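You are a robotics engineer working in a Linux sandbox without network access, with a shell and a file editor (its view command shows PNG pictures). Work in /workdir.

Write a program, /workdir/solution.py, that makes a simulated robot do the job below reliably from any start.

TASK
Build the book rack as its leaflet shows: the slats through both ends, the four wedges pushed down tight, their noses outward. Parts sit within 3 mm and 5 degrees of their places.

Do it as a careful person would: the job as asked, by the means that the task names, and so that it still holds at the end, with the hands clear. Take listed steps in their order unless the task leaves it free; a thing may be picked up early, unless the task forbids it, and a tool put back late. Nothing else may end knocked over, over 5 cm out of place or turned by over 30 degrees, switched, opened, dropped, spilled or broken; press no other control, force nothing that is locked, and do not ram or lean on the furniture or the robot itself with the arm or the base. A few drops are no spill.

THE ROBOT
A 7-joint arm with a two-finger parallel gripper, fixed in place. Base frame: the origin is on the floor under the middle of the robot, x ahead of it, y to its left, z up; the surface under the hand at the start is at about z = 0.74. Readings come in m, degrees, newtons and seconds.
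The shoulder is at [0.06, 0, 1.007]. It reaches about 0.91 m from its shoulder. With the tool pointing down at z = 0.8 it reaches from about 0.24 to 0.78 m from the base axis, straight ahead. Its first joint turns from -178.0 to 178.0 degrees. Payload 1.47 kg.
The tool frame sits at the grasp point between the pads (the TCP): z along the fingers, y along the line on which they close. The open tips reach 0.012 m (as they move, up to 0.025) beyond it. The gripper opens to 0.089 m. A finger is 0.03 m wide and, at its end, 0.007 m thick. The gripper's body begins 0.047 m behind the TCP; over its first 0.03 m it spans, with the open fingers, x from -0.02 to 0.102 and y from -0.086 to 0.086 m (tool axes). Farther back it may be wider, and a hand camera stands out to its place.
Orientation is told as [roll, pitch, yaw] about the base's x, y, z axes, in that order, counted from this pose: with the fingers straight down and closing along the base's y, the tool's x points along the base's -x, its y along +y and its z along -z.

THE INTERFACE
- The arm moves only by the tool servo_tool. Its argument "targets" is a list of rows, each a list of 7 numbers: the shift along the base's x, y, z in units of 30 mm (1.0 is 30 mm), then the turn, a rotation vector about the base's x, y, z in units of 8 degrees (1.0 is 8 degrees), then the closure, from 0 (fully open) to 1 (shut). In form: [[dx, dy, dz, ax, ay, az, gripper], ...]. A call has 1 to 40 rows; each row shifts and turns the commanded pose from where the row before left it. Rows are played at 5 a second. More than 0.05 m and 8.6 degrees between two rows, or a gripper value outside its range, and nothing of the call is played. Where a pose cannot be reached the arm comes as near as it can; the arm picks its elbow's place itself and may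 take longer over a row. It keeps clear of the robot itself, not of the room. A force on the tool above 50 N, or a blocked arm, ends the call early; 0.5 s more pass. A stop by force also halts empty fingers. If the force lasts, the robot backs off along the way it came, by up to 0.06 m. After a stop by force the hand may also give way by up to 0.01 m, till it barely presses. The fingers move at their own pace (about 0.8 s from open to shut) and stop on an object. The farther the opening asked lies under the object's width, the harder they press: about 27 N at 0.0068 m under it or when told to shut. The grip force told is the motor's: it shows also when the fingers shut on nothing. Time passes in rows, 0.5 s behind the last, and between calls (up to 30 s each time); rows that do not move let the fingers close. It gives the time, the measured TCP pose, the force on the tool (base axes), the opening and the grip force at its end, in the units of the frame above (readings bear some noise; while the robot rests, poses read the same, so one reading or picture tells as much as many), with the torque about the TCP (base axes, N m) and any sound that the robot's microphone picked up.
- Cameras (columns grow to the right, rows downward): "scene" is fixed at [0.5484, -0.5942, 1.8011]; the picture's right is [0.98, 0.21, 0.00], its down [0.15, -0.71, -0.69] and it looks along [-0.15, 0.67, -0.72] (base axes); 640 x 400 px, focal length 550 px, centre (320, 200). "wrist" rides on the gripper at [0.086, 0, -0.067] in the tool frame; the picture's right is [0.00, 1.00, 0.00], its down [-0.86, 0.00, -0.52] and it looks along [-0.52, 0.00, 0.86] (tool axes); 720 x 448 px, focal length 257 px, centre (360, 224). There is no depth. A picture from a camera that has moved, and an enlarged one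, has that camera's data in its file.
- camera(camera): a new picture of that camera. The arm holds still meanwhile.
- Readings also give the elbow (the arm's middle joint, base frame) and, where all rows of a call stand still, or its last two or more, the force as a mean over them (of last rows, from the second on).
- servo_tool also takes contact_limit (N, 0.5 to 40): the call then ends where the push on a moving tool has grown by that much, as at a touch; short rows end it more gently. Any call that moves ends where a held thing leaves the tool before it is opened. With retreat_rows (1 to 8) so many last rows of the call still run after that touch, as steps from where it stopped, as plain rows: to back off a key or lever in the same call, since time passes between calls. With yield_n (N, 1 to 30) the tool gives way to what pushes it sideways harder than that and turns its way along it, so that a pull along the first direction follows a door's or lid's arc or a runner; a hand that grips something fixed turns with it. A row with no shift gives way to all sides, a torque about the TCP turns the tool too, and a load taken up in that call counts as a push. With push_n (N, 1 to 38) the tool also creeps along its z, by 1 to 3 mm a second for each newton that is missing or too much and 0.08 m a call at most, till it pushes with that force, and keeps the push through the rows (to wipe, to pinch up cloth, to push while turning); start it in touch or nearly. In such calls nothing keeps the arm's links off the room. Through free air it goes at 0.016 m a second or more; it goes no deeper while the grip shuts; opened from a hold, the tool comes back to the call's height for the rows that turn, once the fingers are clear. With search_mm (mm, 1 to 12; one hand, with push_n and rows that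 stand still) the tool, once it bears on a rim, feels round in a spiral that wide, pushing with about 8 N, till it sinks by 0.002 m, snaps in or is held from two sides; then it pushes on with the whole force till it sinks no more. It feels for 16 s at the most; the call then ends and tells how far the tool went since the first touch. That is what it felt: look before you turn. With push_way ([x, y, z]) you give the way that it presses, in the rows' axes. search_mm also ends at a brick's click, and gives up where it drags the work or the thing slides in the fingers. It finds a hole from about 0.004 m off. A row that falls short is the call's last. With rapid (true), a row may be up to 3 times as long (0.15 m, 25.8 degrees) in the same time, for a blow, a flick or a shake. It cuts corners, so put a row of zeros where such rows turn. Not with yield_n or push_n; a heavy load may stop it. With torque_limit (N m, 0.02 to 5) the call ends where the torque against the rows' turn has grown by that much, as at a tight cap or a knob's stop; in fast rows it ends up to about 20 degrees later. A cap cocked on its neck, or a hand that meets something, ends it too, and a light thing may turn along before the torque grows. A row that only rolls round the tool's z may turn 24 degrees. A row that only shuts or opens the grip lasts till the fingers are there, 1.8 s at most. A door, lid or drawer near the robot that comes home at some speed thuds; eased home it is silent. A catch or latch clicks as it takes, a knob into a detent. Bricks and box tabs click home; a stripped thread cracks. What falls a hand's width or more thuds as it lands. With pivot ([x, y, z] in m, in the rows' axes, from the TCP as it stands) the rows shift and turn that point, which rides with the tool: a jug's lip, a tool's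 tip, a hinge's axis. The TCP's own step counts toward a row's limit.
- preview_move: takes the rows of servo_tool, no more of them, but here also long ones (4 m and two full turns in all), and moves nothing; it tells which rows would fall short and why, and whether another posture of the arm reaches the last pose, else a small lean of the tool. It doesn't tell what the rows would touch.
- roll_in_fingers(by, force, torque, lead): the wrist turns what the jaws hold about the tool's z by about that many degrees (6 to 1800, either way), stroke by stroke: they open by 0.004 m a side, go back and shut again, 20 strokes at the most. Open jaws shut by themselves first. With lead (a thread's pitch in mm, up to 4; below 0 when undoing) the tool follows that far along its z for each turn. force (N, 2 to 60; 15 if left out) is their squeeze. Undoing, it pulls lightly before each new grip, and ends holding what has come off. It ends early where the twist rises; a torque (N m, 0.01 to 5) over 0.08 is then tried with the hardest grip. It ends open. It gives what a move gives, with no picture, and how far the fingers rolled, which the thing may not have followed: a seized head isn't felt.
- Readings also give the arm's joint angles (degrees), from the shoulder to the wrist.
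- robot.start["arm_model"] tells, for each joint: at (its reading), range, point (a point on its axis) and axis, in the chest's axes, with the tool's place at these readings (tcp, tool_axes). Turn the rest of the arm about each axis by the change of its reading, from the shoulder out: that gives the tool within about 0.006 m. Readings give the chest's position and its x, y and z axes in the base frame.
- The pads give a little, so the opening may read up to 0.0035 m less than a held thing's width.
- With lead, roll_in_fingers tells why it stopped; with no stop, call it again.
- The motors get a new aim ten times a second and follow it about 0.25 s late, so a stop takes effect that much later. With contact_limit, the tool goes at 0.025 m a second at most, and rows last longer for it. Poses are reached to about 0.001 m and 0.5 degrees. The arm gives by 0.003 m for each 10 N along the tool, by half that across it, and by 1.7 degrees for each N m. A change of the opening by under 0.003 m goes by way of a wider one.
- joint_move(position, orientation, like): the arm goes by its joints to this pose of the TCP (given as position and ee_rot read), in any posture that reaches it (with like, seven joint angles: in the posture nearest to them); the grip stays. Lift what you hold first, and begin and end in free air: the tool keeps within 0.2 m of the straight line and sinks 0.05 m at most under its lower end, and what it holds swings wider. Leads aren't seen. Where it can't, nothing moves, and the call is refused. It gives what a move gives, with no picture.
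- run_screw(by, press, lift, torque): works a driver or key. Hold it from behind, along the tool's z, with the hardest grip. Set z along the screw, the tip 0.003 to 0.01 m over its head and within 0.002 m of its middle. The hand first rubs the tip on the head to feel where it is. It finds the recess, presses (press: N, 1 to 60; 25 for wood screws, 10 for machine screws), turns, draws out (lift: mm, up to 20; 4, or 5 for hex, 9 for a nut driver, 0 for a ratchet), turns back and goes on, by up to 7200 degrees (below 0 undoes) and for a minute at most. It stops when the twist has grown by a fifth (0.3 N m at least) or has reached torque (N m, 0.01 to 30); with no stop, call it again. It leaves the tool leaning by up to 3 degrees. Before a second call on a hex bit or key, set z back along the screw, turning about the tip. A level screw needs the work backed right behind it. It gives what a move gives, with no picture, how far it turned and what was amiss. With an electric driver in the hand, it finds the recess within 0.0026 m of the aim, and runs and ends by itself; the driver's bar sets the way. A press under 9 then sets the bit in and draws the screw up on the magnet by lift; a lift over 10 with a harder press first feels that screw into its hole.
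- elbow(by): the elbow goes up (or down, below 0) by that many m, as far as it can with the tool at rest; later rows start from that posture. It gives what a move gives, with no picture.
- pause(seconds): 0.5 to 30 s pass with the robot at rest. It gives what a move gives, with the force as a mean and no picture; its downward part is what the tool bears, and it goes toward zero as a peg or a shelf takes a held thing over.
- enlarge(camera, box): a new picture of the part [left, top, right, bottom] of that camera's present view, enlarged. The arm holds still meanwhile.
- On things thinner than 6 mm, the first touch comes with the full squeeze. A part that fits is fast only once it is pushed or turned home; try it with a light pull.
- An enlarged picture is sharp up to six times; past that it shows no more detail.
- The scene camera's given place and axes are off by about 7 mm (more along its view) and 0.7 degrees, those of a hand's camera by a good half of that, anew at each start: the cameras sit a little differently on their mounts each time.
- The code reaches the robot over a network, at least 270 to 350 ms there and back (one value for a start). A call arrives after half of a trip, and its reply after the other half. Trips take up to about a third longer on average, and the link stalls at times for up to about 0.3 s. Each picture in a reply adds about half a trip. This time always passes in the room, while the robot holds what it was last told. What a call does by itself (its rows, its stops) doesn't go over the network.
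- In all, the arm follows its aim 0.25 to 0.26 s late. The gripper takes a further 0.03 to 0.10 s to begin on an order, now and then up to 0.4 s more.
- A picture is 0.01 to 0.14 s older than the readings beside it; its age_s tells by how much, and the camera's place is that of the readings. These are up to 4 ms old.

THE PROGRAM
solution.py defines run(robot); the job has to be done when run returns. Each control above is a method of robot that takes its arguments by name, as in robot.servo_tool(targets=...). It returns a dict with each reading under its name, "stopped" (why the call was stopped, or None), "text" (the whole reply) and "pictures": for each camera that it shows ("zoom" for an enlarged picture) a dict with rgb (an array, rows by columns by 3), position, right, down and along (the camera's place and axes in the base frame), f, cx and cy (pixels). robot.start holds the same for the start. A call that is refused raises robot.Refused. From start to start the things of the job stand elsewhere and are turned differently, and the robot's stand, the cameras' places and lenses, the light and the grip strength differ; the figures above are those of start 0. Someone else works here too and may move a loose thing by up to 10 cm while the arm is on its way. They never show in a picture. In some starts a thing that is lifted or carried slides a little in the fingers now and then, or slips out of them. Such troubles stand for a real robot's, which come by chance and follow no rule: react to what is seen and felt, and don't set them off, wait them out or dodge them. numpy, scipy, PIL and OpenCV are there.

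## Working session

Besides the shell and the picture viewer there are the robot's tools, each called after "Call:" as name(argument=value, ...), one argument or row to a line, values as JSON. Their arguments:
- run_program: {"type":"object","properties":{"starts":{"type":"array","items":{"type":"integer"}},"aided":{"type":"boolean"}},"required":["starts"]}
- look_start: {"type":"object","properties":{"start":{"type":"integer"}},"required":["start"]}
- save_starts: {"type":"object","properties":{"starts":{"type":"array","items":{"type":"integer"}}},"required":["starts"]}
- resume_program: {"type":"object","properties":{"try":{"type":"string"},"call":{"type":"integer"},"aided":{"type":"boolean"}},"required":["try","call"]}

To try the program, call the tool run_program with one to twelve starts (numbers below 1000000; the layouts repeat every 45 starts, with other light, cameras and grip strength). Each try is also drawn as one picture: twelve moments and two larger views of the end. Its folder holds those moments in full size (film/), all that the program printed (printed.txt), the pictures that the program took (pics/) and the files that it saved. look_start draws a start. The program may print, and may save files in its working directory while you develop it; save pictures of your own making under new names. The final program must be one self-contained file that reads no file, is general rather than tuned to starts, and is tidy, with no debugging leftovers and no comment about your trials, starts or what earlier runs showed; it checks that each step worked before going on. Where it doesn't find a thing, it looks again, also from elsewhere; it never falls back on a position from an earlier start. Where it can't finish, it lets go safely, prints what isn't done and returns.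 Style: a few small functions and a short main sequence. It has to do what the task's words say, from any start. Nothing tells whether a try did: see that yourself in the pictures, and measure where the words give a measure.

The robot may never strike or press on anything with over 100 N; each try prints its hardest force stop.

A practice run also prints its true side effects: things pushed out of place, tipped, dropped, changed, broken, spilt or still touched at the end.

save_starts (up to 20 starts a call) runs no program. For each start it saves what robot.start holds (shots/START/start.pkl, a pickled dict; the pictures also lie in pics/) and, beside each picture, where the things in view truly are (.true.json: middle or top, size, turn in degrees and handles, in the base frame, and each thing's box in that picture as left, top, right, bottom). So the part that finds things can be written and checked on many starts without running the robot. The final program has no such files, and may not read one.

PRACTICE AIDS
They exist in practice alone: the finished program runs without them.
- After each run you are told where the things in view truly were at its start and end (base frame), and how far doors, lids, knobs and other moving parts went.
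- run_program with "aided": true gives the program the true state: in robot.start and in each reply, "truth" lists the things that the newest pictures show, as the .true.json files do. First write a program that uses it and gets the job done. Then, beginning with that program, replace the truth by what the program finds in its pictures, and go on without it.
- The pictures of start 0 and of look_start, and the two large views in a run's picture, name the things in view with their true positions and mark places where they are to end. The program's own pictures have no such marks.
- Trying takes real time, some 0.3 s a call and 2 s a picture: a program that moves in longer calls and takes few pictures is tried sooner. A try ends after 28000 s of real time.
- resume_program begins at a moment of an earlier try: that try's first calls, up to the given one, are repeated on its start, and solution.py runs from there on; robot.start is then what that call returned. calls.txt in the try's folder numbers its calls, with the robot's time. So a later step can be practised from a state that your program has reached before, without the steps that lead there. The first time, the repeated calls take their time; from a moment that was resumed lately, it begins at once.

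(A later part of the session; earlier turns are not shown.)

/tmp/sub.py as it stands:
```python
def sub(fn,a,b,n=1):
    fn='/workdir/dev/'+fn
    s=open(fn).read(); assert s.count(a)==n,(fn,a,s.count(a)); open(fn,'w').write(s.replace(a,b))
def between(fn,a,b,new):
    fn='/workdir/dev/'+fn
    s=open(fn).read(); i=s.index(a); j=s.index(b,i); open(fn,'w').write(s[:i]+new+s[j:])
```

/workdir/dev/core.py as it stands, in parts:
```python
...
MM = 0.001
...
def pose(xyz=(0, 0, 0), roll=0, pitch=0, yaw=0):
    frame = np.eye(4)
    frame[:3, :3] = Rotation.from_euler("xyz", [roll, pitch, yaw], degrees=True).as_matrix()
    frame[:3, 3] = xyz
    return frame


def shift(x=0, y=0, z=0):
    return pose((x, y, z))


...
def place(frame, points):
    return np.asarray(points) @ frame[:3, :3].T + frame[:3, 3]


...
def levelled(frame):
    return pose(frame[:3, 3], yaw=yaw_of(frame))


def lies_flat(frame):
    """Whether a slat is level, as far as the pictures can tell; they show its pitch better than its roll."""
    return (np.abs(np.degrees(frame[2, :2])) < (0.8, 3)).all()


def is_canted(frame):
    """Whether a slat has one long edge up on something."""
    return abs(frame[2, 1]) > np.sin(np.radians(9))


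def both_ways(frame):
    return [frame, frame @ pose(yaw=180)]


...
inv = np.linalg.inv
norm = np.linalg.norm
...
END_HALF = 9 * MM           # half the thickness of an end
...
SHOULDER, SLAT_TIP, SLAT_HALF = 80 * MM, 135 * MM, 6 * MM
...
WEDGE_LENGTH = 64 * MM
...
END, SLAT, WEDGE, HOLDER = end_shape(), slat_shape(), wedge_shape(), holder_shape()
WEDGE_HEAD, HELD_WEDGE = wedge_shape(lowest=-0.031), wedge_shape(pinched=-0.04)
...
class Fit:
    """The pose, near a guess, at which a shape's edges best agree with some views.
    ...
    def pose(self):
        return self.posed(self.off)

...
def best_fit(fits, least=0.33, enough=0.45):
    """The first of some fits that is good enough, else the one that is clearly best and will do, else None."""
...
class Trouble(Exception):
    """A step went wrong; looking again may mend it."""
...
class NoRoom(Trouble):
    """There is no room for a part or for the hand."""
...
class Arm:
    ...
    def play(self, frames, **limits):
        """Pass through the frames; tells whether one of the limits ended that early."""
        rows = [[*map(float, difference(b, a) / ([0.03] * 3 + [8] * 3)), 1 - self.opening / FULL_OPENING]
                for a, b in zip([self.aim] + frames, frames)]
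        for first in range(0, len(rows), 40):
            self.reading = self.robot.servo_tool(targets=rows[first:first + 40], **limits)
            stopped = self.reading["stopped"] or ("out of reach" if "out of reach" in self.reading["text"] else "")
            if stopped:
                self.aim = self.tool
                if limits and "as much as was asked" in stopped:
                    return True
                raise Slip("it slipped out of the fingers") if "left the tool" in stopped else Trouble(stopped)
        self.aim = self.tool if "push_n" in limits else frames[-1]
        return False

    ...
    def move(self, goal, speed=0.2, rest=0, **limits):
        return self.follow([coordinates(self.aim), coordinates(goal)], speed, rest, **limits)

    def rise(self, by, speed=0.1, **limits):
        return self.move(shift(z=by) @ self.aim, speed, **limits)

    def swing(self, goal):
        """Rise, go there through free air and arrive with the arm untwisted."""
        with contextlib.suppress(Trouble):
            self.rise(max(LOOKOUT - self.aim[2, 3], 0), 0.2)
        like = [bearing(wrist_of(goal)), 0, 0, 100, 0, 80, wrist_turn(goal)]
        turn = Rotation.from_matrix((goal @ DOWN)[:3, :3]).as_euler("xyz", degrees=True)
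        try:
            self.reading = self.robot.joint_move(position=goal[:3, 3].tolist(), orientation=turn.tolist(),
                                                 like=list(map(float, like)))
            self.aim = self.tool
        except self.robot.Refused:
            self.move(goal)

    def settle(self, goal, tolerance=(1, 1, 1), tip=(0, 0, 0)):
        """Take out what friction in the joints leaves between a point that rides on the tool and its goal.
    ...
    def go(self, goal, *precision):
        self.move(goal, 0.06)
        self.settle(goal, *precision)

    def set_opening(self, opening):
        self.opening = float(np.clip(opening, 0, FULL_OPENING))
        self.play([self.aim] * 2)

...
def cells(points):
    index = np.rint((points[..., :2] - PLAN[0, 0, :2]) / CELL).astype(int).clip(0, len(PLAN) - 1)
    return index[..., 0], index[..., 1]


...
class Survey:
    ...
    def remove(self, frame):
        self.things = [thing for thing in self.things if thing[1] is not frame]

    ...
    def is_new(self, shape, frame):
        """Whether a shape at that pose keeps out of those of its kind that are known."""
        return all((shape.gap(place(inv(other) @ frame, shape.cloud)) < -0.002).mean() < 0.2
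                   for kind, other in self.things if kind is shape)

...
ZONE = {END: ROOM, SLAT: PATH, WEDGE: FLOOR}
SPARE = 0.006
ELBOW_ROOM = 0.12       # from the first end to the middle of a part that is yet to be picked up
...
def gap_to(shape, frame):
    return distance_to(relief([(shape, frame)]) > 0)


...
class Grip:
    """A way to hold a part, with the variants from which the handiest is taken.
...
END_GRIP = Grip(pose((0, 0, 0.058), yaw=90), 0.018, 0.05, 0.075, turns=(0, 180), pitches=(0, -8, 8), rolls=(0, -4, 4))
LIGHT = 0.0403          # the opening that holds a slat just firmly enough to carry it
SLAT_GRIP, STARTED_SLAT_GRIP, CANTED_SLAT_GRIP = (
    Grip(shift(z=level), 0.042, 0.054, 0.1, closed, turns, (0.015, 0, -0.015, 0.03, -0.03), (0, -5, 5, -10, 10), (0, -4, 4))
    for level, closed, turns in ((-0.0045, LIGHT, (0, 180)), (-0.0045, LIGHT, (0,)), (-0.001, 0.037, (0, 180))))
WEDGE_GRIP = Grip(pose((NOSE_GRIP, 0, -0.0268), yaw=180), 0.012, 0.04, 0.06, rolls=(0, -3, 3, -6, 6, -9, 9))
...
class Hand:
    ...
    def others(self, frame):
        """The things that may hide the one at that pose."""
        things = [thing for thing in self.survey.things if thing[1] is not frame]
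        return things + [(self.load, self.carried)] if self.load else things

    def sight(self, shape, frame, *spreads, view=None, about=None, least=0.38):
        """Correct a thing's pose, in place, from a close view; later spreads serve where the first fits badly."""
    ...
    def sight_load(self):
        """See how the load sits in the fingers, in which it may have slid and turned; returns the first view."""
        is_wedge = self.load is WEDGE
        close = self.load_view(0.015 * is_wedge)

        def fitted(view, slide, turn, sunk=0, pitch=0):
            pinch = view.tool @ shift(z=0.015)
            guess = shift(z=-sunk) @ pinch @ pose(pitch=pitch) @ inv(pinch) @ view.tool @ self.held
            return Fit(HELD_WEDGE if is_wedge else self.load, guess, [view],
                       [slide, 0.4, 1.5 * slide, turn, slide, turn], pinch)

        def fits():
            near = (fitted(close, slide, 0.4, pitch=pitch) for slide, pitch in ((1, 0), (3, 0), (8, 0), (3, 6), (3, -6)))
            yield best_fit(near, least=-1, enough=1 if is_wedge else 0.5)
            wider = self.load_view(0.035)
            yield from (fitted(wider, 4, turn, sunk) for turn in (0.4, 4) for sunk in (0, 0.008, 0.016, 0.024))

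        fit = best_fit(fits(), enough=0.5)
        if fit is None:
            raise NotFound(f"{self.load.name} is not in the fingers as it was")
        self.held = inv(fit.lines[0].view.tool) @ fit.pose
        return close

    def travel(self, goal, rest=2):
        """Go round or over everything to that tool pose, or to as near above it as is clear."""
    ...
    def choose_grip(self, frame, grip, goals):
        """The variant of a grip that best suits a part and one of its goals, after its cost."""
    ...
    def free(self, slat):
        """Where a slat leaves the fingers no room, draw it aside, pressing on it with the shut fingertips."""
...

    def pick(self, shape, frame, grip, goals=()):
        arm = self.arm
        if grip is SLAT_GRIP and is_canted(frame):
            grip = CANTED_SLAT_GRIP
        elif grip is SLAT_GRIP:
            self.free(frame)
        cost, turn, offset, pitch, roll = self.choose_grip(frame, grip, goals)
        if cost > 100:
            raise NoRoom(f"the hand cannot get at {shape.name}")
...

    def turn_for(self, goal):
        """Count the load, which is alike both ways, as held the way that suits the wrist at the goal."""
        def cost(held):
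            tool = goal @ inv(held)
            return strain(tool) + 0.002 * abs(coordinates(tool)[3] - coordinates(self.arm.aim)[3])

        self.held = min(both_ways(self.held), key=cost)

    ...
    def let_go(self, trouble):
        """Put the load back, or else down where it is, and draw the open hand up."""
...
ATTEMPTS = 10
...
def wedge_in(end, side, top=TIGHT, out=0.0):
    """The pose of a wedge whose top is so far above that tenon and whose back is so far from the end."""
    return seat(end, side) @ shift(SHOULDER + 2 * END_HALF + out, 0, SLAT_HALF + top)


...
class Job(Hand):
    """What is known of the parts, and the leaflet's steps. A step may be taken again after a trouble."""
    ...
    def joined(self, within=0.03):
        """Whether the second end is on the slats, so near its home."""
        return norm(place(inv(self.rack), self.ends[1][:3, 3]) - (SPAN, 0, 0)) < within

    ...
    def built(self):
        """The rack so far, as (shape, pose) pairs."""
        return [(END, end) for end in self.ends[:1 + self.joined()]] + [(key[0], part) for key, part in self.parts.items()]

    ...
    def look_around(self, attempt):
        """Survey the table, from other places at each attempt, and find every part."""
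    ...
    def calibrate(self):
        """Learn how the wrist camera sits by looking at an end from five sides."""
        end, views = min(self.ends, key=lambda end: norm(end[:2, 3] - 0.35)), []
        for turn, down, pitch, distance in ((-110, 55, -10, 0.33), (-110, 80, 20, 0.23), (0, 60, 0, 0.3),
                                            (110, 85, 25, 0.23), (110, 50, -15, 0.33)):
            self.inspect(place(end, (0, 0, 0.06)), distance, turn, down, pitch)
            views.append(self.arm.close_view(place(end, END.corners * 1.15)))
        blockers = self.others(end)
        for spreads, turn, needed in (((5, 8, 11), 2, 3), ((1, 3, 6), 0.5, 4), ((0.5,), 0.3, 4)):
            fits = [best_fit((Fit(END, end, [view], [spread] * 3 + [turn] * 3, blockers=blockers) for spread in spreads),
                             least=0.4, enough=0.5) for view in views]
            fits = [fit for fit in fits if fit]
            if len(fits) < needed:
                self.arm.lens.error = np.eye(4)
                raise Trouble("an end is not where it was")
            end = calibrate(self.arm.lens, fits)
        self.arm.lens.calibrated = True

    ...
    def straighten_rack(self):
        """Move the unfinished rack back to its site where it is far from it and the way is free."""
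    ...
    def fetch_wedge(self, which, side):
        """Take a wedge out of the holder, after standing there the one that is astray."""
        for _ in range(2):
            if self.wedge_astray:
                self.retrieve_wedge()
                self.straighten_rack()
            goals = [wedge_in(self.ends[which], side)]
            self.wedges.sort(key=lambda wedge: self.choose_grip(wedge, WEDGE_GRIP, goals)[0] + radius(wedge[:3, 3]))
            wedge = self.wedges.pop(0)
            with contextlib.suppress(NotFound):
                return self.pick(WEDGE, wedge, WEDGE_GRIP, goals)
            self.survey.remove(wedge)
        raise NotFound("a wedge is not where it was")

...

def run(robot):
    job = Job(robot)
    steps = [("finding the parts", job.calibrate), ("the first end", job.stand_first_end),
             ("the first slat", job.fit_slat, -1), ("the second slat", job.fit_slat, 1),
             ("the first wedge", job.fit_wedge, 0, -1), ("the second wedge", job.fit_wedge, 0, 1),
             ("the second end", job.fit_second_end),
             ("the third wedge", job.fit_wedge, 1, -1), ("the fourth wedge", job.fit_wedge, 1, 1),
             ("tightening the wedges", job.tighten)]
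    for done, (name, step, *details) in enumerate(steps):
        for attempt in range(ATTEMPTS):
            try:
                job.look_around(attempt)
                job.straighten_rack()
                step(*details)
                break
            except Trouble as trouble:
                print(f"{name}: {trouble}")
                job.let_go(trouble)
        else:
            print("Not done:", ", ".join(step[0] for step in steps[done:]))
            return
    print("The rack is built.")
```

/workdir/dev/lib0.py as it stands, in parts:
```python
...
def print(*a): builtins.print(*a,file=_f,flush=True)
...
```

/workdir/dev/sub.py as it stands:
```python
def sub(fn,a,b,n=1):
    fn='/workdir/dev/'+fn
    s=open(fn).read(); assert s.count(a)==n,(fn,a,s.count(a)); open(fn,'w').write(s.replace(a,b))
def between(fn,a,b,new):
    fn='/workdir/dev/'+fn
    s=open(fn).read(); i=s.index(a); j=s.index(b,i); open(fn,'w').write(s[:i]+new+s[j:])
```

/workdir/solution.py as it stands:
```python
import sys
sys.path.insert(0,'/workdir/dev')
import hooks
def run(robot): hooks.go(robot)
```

```bash
cd /workdir/dev; for s in p1_shapes.py:264 p4_survey.py:135 p5_plan.py:50 p6_hand.py:26 p6_hand.py:89 p6_hand.py:283 p7_job.py:39 p7_job.py:108 p7_job.py:146 p7_job.py:167 p7_job.py:210 p7_job.py:309 p7_job.py:504 p7_job.py:538; do sed -n "${s#*:}p" ${s%:*}; done
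cat > /tmp/unused.py <<'EOF'
import ast,sys,collections
src=open(sys.argv[1]).read(); t=ast.parse(src)
loads=collections.Counter(); defs=[]
for n in ast.walk(t):
    if isinstance(n,ast.Name):
        if isinstance(n.ctx,ast.Load): loads[n.id]+=1
    elif isinstance(n,ast.Attribute):
        if isinstance(n.ctx,ast.Load): loads[n.attr]+=1
        else: defs.append((n.attr,n.lineno))
    elif isinstance(n,(ast.FunctionDef,ast.ClassDef)): defs.append((n.name,n.lineno))
    elif isinstance(n,ast.alias): defs.append((n.asname or n.name,0))
for n in t.body:
    if isinstance(n,ast.Assign):
        for x in ast.walk(n):
            if isinstance(x,ast.Name) and isinstance(x.ctx,ast.Store): defs.append((x.id,x.lineno))
print('unused:',sorted({d for d in defs if not loads[d[0]] and not d[0].startswith('__')}))
for f in ast.walk(t):
    if isinstance(f,ast.FunctionDef):
        L={n.id for n in ast.walk(f) if isinstance(n,ast.Name) and isinstance(n.ctx,ast.Load)}
        S={n.id for n in ast.walk(f) if isinstance(n,ast.Name) and isinstance(n.ctx,ast.Store)}|{a.arg for a in f.args.args+f.args.kwonlyargs}
        if S-L-{'_','self'}: print(f.name,S-L-{'_','self'})
fs=sorted(((f.end_lineno-f.lineno+1,f.name) for f in ast.walk(t) if isinstance(f,ast.FunctionDef)),reverse=True)
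print(len(fs),fs[:12])
EOF
python3 /tmp/unused.py core.py
```

```text
    links = np.r_[np.array([(3, -41), (14, -41), (43, -75)]) * MM + (face, tip), [(face + 0.043, -0.08), (0.005, -0.08)]]
        fits = (Fit(shape, guess, self.views, spread, blockers=self.things) for guess in guesses if self.is_new(shape, guess))
    return gap_to(shape, frame)[cells(place(rack, ZONE[shape]))].min() < SPARE or norm((frame - rack)[:2, 3]) < ELBOW_ROOM
    Grip(shift(z=level), 0.042, 0.054, 0.1, closed, turns, (0.015, 0, -0.015, 0.03, -0.03), (0, -5, 5, -10, 10), (0, -4, 4))
            near = (fitted(close, slide, 0.4, pitch=pitch) for slide, pitch in ((1, 0), (3, 0), (8, 0), (3, 6), (3, -6)))
        for step, size in ((self.arm.set_opening, width + 0.014 * (width < 0.05 or self.arm.gripping)), (self.arm.rise, 0.08)):
    return wedge_in(end, side, 0) @ shift(max((wall[0] - 0.0107) / 2, 0.3 * MM), wall[1], wall[2] + WEDGE_LENGTH + 0.004)
        return [(END, end) for end in self.ends[:1 + self.joined()]] + [(key[0], part) for key, part in self.parts.items()]
            ends = min((ends, ends[::-1]), key=lambda pair: np.sqrt(norm(np.subtract(pair, self.ends)[:, :3, 3], axis=1)).sum())
            level, *rolled = (Fit(SLAT, slat @ pose(roll=roll), survey.views, [2, 2, 3, spread, 1, 1], slat, self.others(slat))
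            fits = [best_fit((Fit(END, end, [view], [spread] * 3 + [turn] * 3, blockers=blockers) for spread in spreads),
        self.arm.go(shift(z=-0.3 * MM) @ start @ inv(self.held), (2, 0.4, 0.4), place(self.held, (SLAT_TIP - 0.01, 0, 0)))
        self.pick(END, self.ends[1], END_GRIP, [] if started else [way for pair in map(both_ways, stations) for way in pair])
        home = home @ shift(*np.mean([place(inv(home) @ slat, (-SHOULDER - END_HALF, 0, 0))[:2] for slat in slats], axis=0))
unused: []
190 [(37, 'pick'), (33, 'guesses'), (26, 'route'), (26, 'choose_site'), (26, 'choose_parking'), (24, 'free'), (23, 'retrieve_wedge'), (22, 'sight_load'), (22, 'run'), (22, '__init__'), (21, 'push_slat'), (21, 'fit_slat')]
```

```bash
cd /workdir/dev; cat > /tmp/e59.py <<'EOF'
import sys; sys.path.insert(0,'/workdir/dev')
from sub import *
sub('p1_shapes.py','''    links = np.r_[np.array([(3, -41), (14, -41), (43, -75)]) * MM + (face, tip), [(face + 0.043, -0.08), (0.005, -0.08)]]
''','''    knuckle = np.array([(3, -41), (14, -41), (43, -75)]) * MM + (face, tip)
    links = np.r_[knuckle, [(face + 0.043, -0.08), (0.005, -0.08)]]
''')
sub('p4_survey.py','''        fits = (Fit(shape, guess, self.views, spread, blockers=self.things) for guess in guesses if self.is_new(shape, guess))
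''','''        fits = (Fit(shape, guess, self.views, spread, blockers=self.things)
                for guess in guesses if self.is_new(shape, guess))
''')
sub('p5_plan.py','''    return gap_to(shape, frame)[cells(place(rack, ZONE[shape]))].min() < SPARE or norm((frame - rack)[:2, 3]) < ELBOW_ROOM
''','''    gap = gap_to(shape, frame)[cells(place(rack, ZONE[shape]))].min()
    return gap < SPARE or norm((frame - rack)[:2, 3]) < ELBOW_ROOM
''')
sub('p6_hand.py','''    Grip(shift(z=level), 0.042, 0.054, 0.1, closed, turns, (0.015, 0, -0.015, 0.03, -0.03), (0, -5, 5, -10, 10), (0, -4, 4))
''','''    Grip(shift(z=level), 0.042, 0.054, 0.1, closed, turns,
         offsets=(0.015, 0, -0.015, 0.03, -0.03), pitches=(0, -5, 5, -10, 10), rolls=(0, -4, 4))
''')
sub('p6_hand.py','''            near = (fitted(close, slide, 0.4, pitch=pitch) for slide, pitch in ((1, 0), (3, 0), (8, 0), (3, 6), (3, -6)))
''','''            near = (fitted(close, slide, 0.4, 0, pitch) for slide, pitch in ((1, 0), (3, 0), (8, 0), (3, 6), (3, -6)))
''')
sub('p6_hand.py','''        fit = best_fit(fits(), enough=0.5)
''','''        fit = best_fit(fits(), least=0.38, enough=0.5)
''')
sub('p6_hand.py','''        for step, size in ((self.arm.set_opening, width + 0.014 * (width < 0.05 or self.arm.gripping)), (self.arm.rise, 0.08)):
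            with contextlib.suppress(Trouble):
                step(size)''','''        with contextlib.suppress(Trouble):
            self.arm.set_opening(width + 0.014 * (width < 0.05 or self.arm.gripping))
        with contextlib.suppress(Trouble):
            self.arm.rise(0.08)''')
sub('p7_job.py','''    return wedge_in(end, side, 0) @ shift(max((wall[0] - 0.0107) / 2, 0.3 * MM), wall[1], wall[2] + WEDGE_LENGTH + 0.004)
''','''    play = max((wall[0] - 0.0107) / 2, 0.3 * MM)
    return wedge_in(end, side, 0) @ shift(play, wall[1], wall[2] + WEDGE_LENGTH + 0.004)
''')
sub('p7_job.py','''        return [(END, end) for end in self.ends[:1 + self.joined()]] + [(key[0], part) for key, part in self.parts.items()]
''','''        ends = [(END, end) for end in self.ends[:1 + self.joined()]]
        return ends + [(key[0], part) for key, part in self.parts.items()]
''')
sub('p7_job.py','''            ends = min((ends, ends[::-1]), key=lambda pair: np.sqrt(norm(np.subtract(pair, self.ends)[:, :3, 3], axis=1)).sum())
''','''            ends = min((ends, ends[::-1]),
                       key=lambda pair: np.sqrt(norm(np.subtract(pair, self.ends)[:, :3, 3], axis=1)).sum())
''')
sub('p7_job.py','''            level, *rolled = (Fit(SLAT, slat @ pose(roll=roll), survey.views, [2, 2, 3, spread, 1, 1], slat, self.others(slat))
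''','''            others = self.others(slat)
            level, *rolled = (Fit(SLAT, slat @ pose(roll=roll), survey.views, [2, 2, 3, spread, 1, 1], slat, others)
''')
sub('p7_job.py','''        blockers = self.others(end)
''','''        others = self.others(end)
''')
sub('p7_job.py','''[turn] * 3, blockers=blockers) for spread in spreads),''','''[turn] * 3, blockers=others) for spread in spreads),''')
sub('p7_job.py','''        self.arm.go(shift(z=-0.3 * MM) @ start @ inv(self.held), (2, 0.4, 0.4), place(self.held, (SLAT_TIP - 0.01, 0, 0)))
''','''        tip = place(self.held, (SLAT_TIP - 0.01, 0, 0))
        self.arm.go(shift(z=-0.3 * MM) @ start @ inv(self.held), (2, 0.4, 0.4), tip)
''')
sub('p7_job.py','''        self.pick(END, self.ends[1], END_GRIP, [] if started else [way for pair in map(both_ways, stations) for way in pair])
''','''        goals = [] if started else [way for station in stations for way in both_ways(station)]
        self.pick(END, self.ends[1], END_GRIP, goals)
''')
sub('p7_job.py','''        home = home @ shift(*np.mean([place(inv(home) @ slat, (-SHOULDER - END_HALF, 0, 0))[:2] for slat in slats], axis=0))
''','''        tenons = [place(inv(home) @ slat, (-SHOULDER - END_HALF, 0, 0))[:2] for slat in slats]
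        home = home @ shift(*np.mean(tenons, axis=0))
''')
sub('p7_job.py','''                self.straighten_rack()
            goals =''','''                self.straighten_rack()
            if not self.wedges:
                break
            goals =''')
sub('p3_arm.py','''            self.reading = self.robot.servo_tool(targets=rows[first:first + 40], **limits)
''','''            try:
                self.reading = self.robot.servo_tool(targets=rows[first:first + 40], **limits)
            except self.robot.Refused as refusal:
                self.aim = self.tool
                raise Trouble(f"a move was refused: {refusal}") from None
''')
between('p6_hand.py','    def pick(self','    def turn_for','''    def reach_for(self, shape, frame, grip, held):
        """Bring the open fingers round a part, after correcting its pose from above; held is its tool pose."""
        arm = self.arm
        arm.set_opening(grip.opening)
        hover = shift(z=grip.hover) @ frame @ held
        self.travel(hover, rest=0)
        arm.move(hover, rest=2)
        if grip is WEDGE_GRIP:
            self.sight(WEDGE_HEAD, frame, [2, 2, 0.5, 0.5, 0.3, 2.5], [2, 3, 3, 4, 2, 2.5])
        elif shape is not WEDGE:
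            self.sight(shape, frame, [2, 2, 1.5, 1.5, 1.5, 2.5])
        if shape is SLAT and lies_flat(frame):
            frame[:] = levelled(frame)
        tool = frame @ held
        arm.move(shift(z=grip.hover - 0.03) @ tool, 0.1)
        if arm.move(tool, 0.05, contact_limit=6) and arm.tool[2, 3] > tool[2, 3] + 0.003:
            raise Trouble(f"the fingers met something on their way to {shape.name}")
        arm.settle(tool)

    def pick(self, shape, frame, grip, goals=()):
        """Grip a part in the way that best suits those goals. A wedge is held loosely while it leaves a hole aslant."""
        arm = self.arm
        if grip is SLAT_GRIP and is_canted(frame):
            grip = CANTED_SLAT_GRIP
        elif grip is SLAT_GRIP:
            self.free(frame)
        cost, turn, offset, pitch, roll = self.choose_grip(frame, grip, goals)
        if cost > 100:
            raise NoRoom(f"the hand cannot get at {shape.name}")
        frame[:] = frame @ pose(yaw=turn)
        self.reach_for(shape, frame, grip, grip.tool(offset, pitch, roll))
        arm.set_opening(max(grip.closed, grip.width - MM) if roll and shape is WEDGE else grip.closed)
        for wider in np.array([0.4, 0.8, 0]) * MM:
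            if grip.closed == LIGHT and not 2.3 < arm.reading["gripper_force"] < 6.5:
                arm.set_opening(LIGHT + wider)
        if not 0.5 * grip.width < arm.reading["width"] < grip.width + 0.004 or not arm.gripping:
            raise Trouble(f"the fingers missed {shape.name}")
        self.survey.remove(frame)
        self.load, self.grip, self.held, self.frame = shape, grip, inv(grip.tool(offset, pitch)), frame
        self.engaged = False
        if roll and shape is WEDGE:
            arm.rise(0.034, 0.04)
            arm.set_opening(grip.closed)

''')
sub('p6_hand.py','''    def reach_for(self, shape, frame, grip, held):
        """Bring the open fingers round a part, after correcting its pose from above; held is its tool pose."""''','''    def reach_for(self, shape, frame, grip, local):
        """Correct a part's pose from above, then bring the open hand to that pose in the part's frame."""''')
sub('p6_hand.py','hover = shift(z=grip.hover) @ frame @ held','hover = shift(z=grip.hover) @ frame @ local')
sub('p6_hand.py','''        tool = frame @ held
''','''        tool = frame @ local
''')
s=open('p7_job.py').read(); i=s.index('def run(robot):')
s=s[:i].rstrip('\n')+'''


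def take_step(job, name, step, *details):
    """Look, take the step, and begin anew after a trouble; tells whether it got done."""
    for attempt in range(ATTEMPTS):
        try:
            job.look_around(attempt)
            job.straighten_rack()
            step(*details)
            return True
        except Trouble as trouble:
            print(f"{name}: {trouble}")
            job.let_go(trouble)
    return False


def run(robot):
    job = Job(robot)
    steps = [("finding the parts", job.calibrate), ("the first end", job.stand_first_end),
             ("the first slat", job.fit_slat, -1), ("the second slat", job.fit_slat, 1),
             ("the first wedge", job.fit_wedge, 0, -1), ("the second wedge", job.fit_wedge, 0, 1),
             ("the second end", job.fit_second_end),
             ("the third wedge", job.fit_wedge, 1, -1), ("the fourth wedge", job.fit_wedge, 1, 1),
             ("tightening the wedges", job.tighten)]
    while steps and take_step(job, *steps[0]):
        steps.pop(0)
    print("Not done: " + ", ".join(name for name, *_ in steps) if steps else "The rack is built.")
'''
open('p7_job.py','w').write(s)
EOF
python3 /tmp/e59.py && python3 build.py && python3 -c "import core" && awk 'length>120{print FILENAME": "FNR": "length}' p[0-9]_*.py; python3 /tmp/unused.py core.py; grep -n -i -E "start|trial|debug|run [0-9]|earlier|TODO" core.py | cut -c1-140; cat build.py
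```

```text
unused: []
192 [(33, 'guesses'), (26, 'route'), (26, 'choose_site'), (26, 'choose_parking'), (24, 'pick'), (24, 'free'), (23, 'retrieve_wedge'), (22, 'sight_load'), (22, 'fit_slat'), (22, '__init__'), (21, 'push_slat'), (20, 'look_around')]
456:            trials = np.r_[[step], step + scatter * random.standard_normal((500, 6))]
457:            columns = np.rint(slope @ trials.T + Profiles.HALF + 1).astype(int).clip(0, 2 * Profiles.HALF + 2)
458:            step = trials[np.argmax(strength[rows, columns].mean(0) - 0.002 * ((self.off + trials) ** 2).sum(1))]
590:        self.robot, self.reading, self.opening = robot, robot.start, FULL_OPENING
592:        self.mount = inv(self.tool) @ camera_pose(robot.start["pictures"]["wrist"])
687:        wide = self.robot.start["pictures"]["wrist"]
960:def route(start, goal, body, heights, hazard):
965:    a, b = coordinates(start), coordinates(goal)
1010:SLAT_GRIP, STARTED_SLAT_GRIP, CANTED_SLAT_GRIP = (
1571:    def started_slat(self, side):
1582:        slat = self.started_slat(side)
1589:            self.pick(SLAT, slat, STARTED_SLAT_GRIP)
1590:        start = turned_in(seat(self.rack, side) @ shift(-out), out, 0.6 * side, 0.8)
1592:        self.arm.go(shift(z=-0.3 * MM) @ start @ inv(self.held), (2, 0.4, 0.4), tip)
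1787:        started = (np.abs(untwist(inv(home @ shift(-0.025)) @ self.ends[1])) < [0.03, 0.008, 0.008, 5, 5, 8]).all()
1789:        goals = [] if started else [way for station in stations for way in both_ways(station)]
1792:        if not started:
1797:        if abs(off[1]) > 0.003 and not started:
import glob
src=''.join(open(f).read() for f in sorted(glob.glob('/workdir/dev/p[0-9]_*.py')))
open('/workdir/dev/core.py','w').write(src)
```

```bash
cd /workdir/dev; python3 - <<'EOF'
from sub import *
s=open('p2_vision.py').read(); open('p2_vision.py','w').write(s.replace('trials','samples'))
sub('p6_hand.py','''        """Grip a part in the way that best suits those goals. A wedge is held loosely while it leaves a hole aslant."""
''','''        """Grip a part in the way that best suits those goals.

        A wedge that is gripped aslant is held loosely until it is out of its hole.
        """
''')
EOF
python3 build.py && python3 -c "import core" && awk 'length>120{print FILENAME": "FNR": "length}' core.py; cp core.py ../solution.py; cp core.py /tmp/core_058.py; grep -n "^import\|^from\|open(" ../solution.py
```

```text
6:import contextlib
7:import itertools
9:import cv2
10:import numpy as np
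11:from scipy import ndimage
12:from scipy.optimize import least_squares
13:from scipy.spatial import ConvexHull
14:from scipy.spatial.transform import Rotation
```

Call:
run_program(
  starts=[237,238,239,240],
)

```text
start 237: the program ran to its end; ended at 929 s after 465 calls; force stops 0; side effects: none; picture: runs/058_start237/film.png
truly, at the start (base frame, m): rack end middle [0.332, 0.421, 0.802], turned 170.0 degrees; rack end middle [0.454, 0.219, 0.811], turned 129.0 degrees; slat middle [0.104, 0.626, 0.767], turned 24.0 degrees; slat middle [0.091, 0.388, 0.751], turned 134.0 degrees; wedge middle [0.482, 0.067, 0.782], turned -50.0 degrees; wedge middle [0.525, 0.102, 0.782], turned -50.0 degrees; wedge middle [0.567, 0.137, 0.782], turned -50.0 degrees; wedge middle [0.609, 0.172, 0.782], turned -50.0 degrees; wedge board middle [0.516, 0.183, 0.759], turned -50.0 degrees
truly, at the end (base frame, m): rack end middle [0.245, 0.326, 0.802], turned -155.0 degrees; rack end middle [0.405, 0.402, 0.802], turned -155.0 degrees; slat middle [0.311, 0.394, 0.785], turned 25.0 degrees; slat middle [0.339, 0.335, 0.785], turned -155.0 degrees; wedge middle [0.239, 0.288, 0.793], turned -155.0 degrees; wedge middle [0.211, 0.347, 0.793], turned -155.0 degrees; wedge middle [0.411, 0.441, 0.793], turned 25.0 degrees; wedge middle [0.439, 0.382, 0.793], turned 25.0 degrees; wedge board middle [0.516, 0.184, 0.759], turned -50.0 degrees; slat board middle [0.121, 0.588, 0.75], turned -66.0 degrees; book rack leaflet middle [0.561, 0.641, 0.873], turned -40.0 degrees
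the second slat: it slipped out of the fingers
The rack is built.

start 238: the program ran to its end; ended at 903 s after 445 calls; force stops 0; side effects: none; picture: runs/058_start238/film.png
truly, at the start (base frame, m): rack end middle [0.324, 0.29, 0.802], turned 50.0 degrees; rack end middle [0.551, 0.197, 0.807], turned -147.0 degrees; slat middle [0.241, 0.528, 0.755], turned 143.0 degrees; slat middle [0.37, 0.559, 0.752], turned 134.0 degrees; wedge middle [0.648, 0.018, 0.782], turned -35.0 degrees; wedge middle [0.68, 0.063, 0.782], turned -35.0 degrees; wedge middle [0.712, 0.108, 0.782], turned -35.0 degrees; wedge middle [0.743, 0.153, 0.782], turned -35.0 degrees; wedge board middle [0.651, 0.139, 0.759], turned -35.0 degrees
truly, at the end (base frame, m): rack end middle [0.313, 0.328, 0.802], turned 18.0 degrees; rack end middle [0.483, 0.383, 0.802], turned -162.0 degrees; slat middle [0.388, 0.387, 0.785], turned -162.0 degrees; slat middle [0.408, 0.324, 0.785], turned 18.0 degrees; wedge middle [0.303, 0.29, 0.793], turned -162.0 degrees; wedge middle [0.283, 0.352, 0.793], turned -162.0 degrees; wedge middle [0.493, 0.421, 0.794], turned 18.0 degrees; wedge middle [0.513, 0.358, 0.793], turned 18.0 degrees; slat board middle [0.183, 0.553, 0.75], turned -37.0 degrees; book rack leaflet middle [0.602, 0.685, 0.873], turned -40.0 degrees; wedge board middle [0.649, 0.139, 0.759], turned -35.0 degrees
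The rack is built.

start 239: the program ran to its end; ended at 1709 s after 769 calls; force stops 0; side effects: none; picture: runs/058_start239/film.png
truly, at the start (base frame, m): rack end middle [0.299, 0.319, 0.802], turned -46.0 degrees; rack end middle [0.41, 0.223, 0.802], turned 53.0 degrees; slat middle [0.219, 0.488, 0.746], turned -131.0 degrees; slat middle [0.156, 0.555, 0.767], turned 43.0 degrees; wedge middle [0.568, 0.033, 0.782], turned -49.0 degrees; wedge middle [0.61, 0.069, 0.782], turned -49.0 degrees; wedge middle [0.651, 0.105, 0.782], turned -49.0 degrees; wedge middle [0.693, 0.141, 0.782], turned -49.0 degrees
truly, at the end (base frame, m): rack end middle [0.494, 0.382, 0.802], turned -50.0 degrees; rack end middle [0.38, 0.518, 0.802], turned 130.0 degrees; slat middle [0.412, 0.429, 0.785], turned 130.0 degrees; slat middle [0.462, 0.471, 0.785], turned 130.0 degrees; wedge middle [0.341, 0.514, 0.793], turned 130.0 degrees; wedge middle [0.391, 0.555, 0.793], turned 130.0 degrees; wedge middle [0.533, 0.386, 0.793], turned -50.0 degrees; wedge middle [0.482, 0.344, 0.793], turned -50.0 degrees; book rack leaflet middle [0.553, 0.634, 0.873], turned -52.0 degrees; slat board middle [0.128, 0.586, 0.75], turned -47.0 degrees; wedge board middle [0.601, 0.149, 0.759], turned -49.0 degrees
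finding the parts: an end is not where it was
the first wedge: it slipped out of the fingers
the first wedge: it slipped out of the fingers
the first wedge: it slipped out of the fingers
the second wedge: it slipped out of the fingers
The rack is built.

start 240: the program ran to its end; ended at 908 s after 447 calls; force stops 0; side effects: none; picture: runs/058_start240/film.png
truly, at the start (base frame, m): rack end middle [0.415, 0.313, 0.802], turned -22.0 degrees; rack end middle [0.49, 0.104, 0.811], turned 173.0 degrees; slat middle [0.08, 0.602, 0.767], turned 45.0 degrees; slat middle [0.235, 0.54, 0.753], turned -101.0 degrees; wedge middle [0.568, 0.037, 0.782], turned -37.0 degrees; wedge middle [0.601, 0.081, 0.782], turned -37.0 degrees; wedge middle [0.634, 0.125, 0.782], turned -37.0 degrees; wedge middle [0.668, 0.168, 0.782], turned -37.0 degrees; wedge board middle [0.575, 0.158, 0.759], turned -37.0 degrees
truly, at the end (base frame, m): rack end middle [0.323, 0.244, 0.802], turned -97.0 degrees; rack end middle [0.344, 0.42, 0.802], turned -97.0 degrees; slat middle [0.301, 0.336, 0.785], turned -97.0 degrees; slat middle [0.367, 0.328, 0.785], turned 83.0 degrees; wedge middle [0.353, 0.219, 0.793], turned -97.0 degrees; wedge middle [0.288, 0.226, 0.793], turned -97.0 degrees; wedge middle [0.314, 0.445, 0.793], turned 83.0 degrees; wedge middle [0.38, 0.438, 0.793], turned 83.0 degrees; wedge board middle [0.574, 0.157, 0.759], turned -38.0 degrees; book rack leaflet middle [0.591, 0.603, 0.873], turned -43.0 degrees; slat board middle [0.109, 0.572, 0.75], turned -45.0 degrees
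The rack is built.
```

```bash
cd /workdir; cmp solution.py dev/core.py && echo same; ls runs | tail -3
```

```text
same
058_start238
058_start239
058_start240
```

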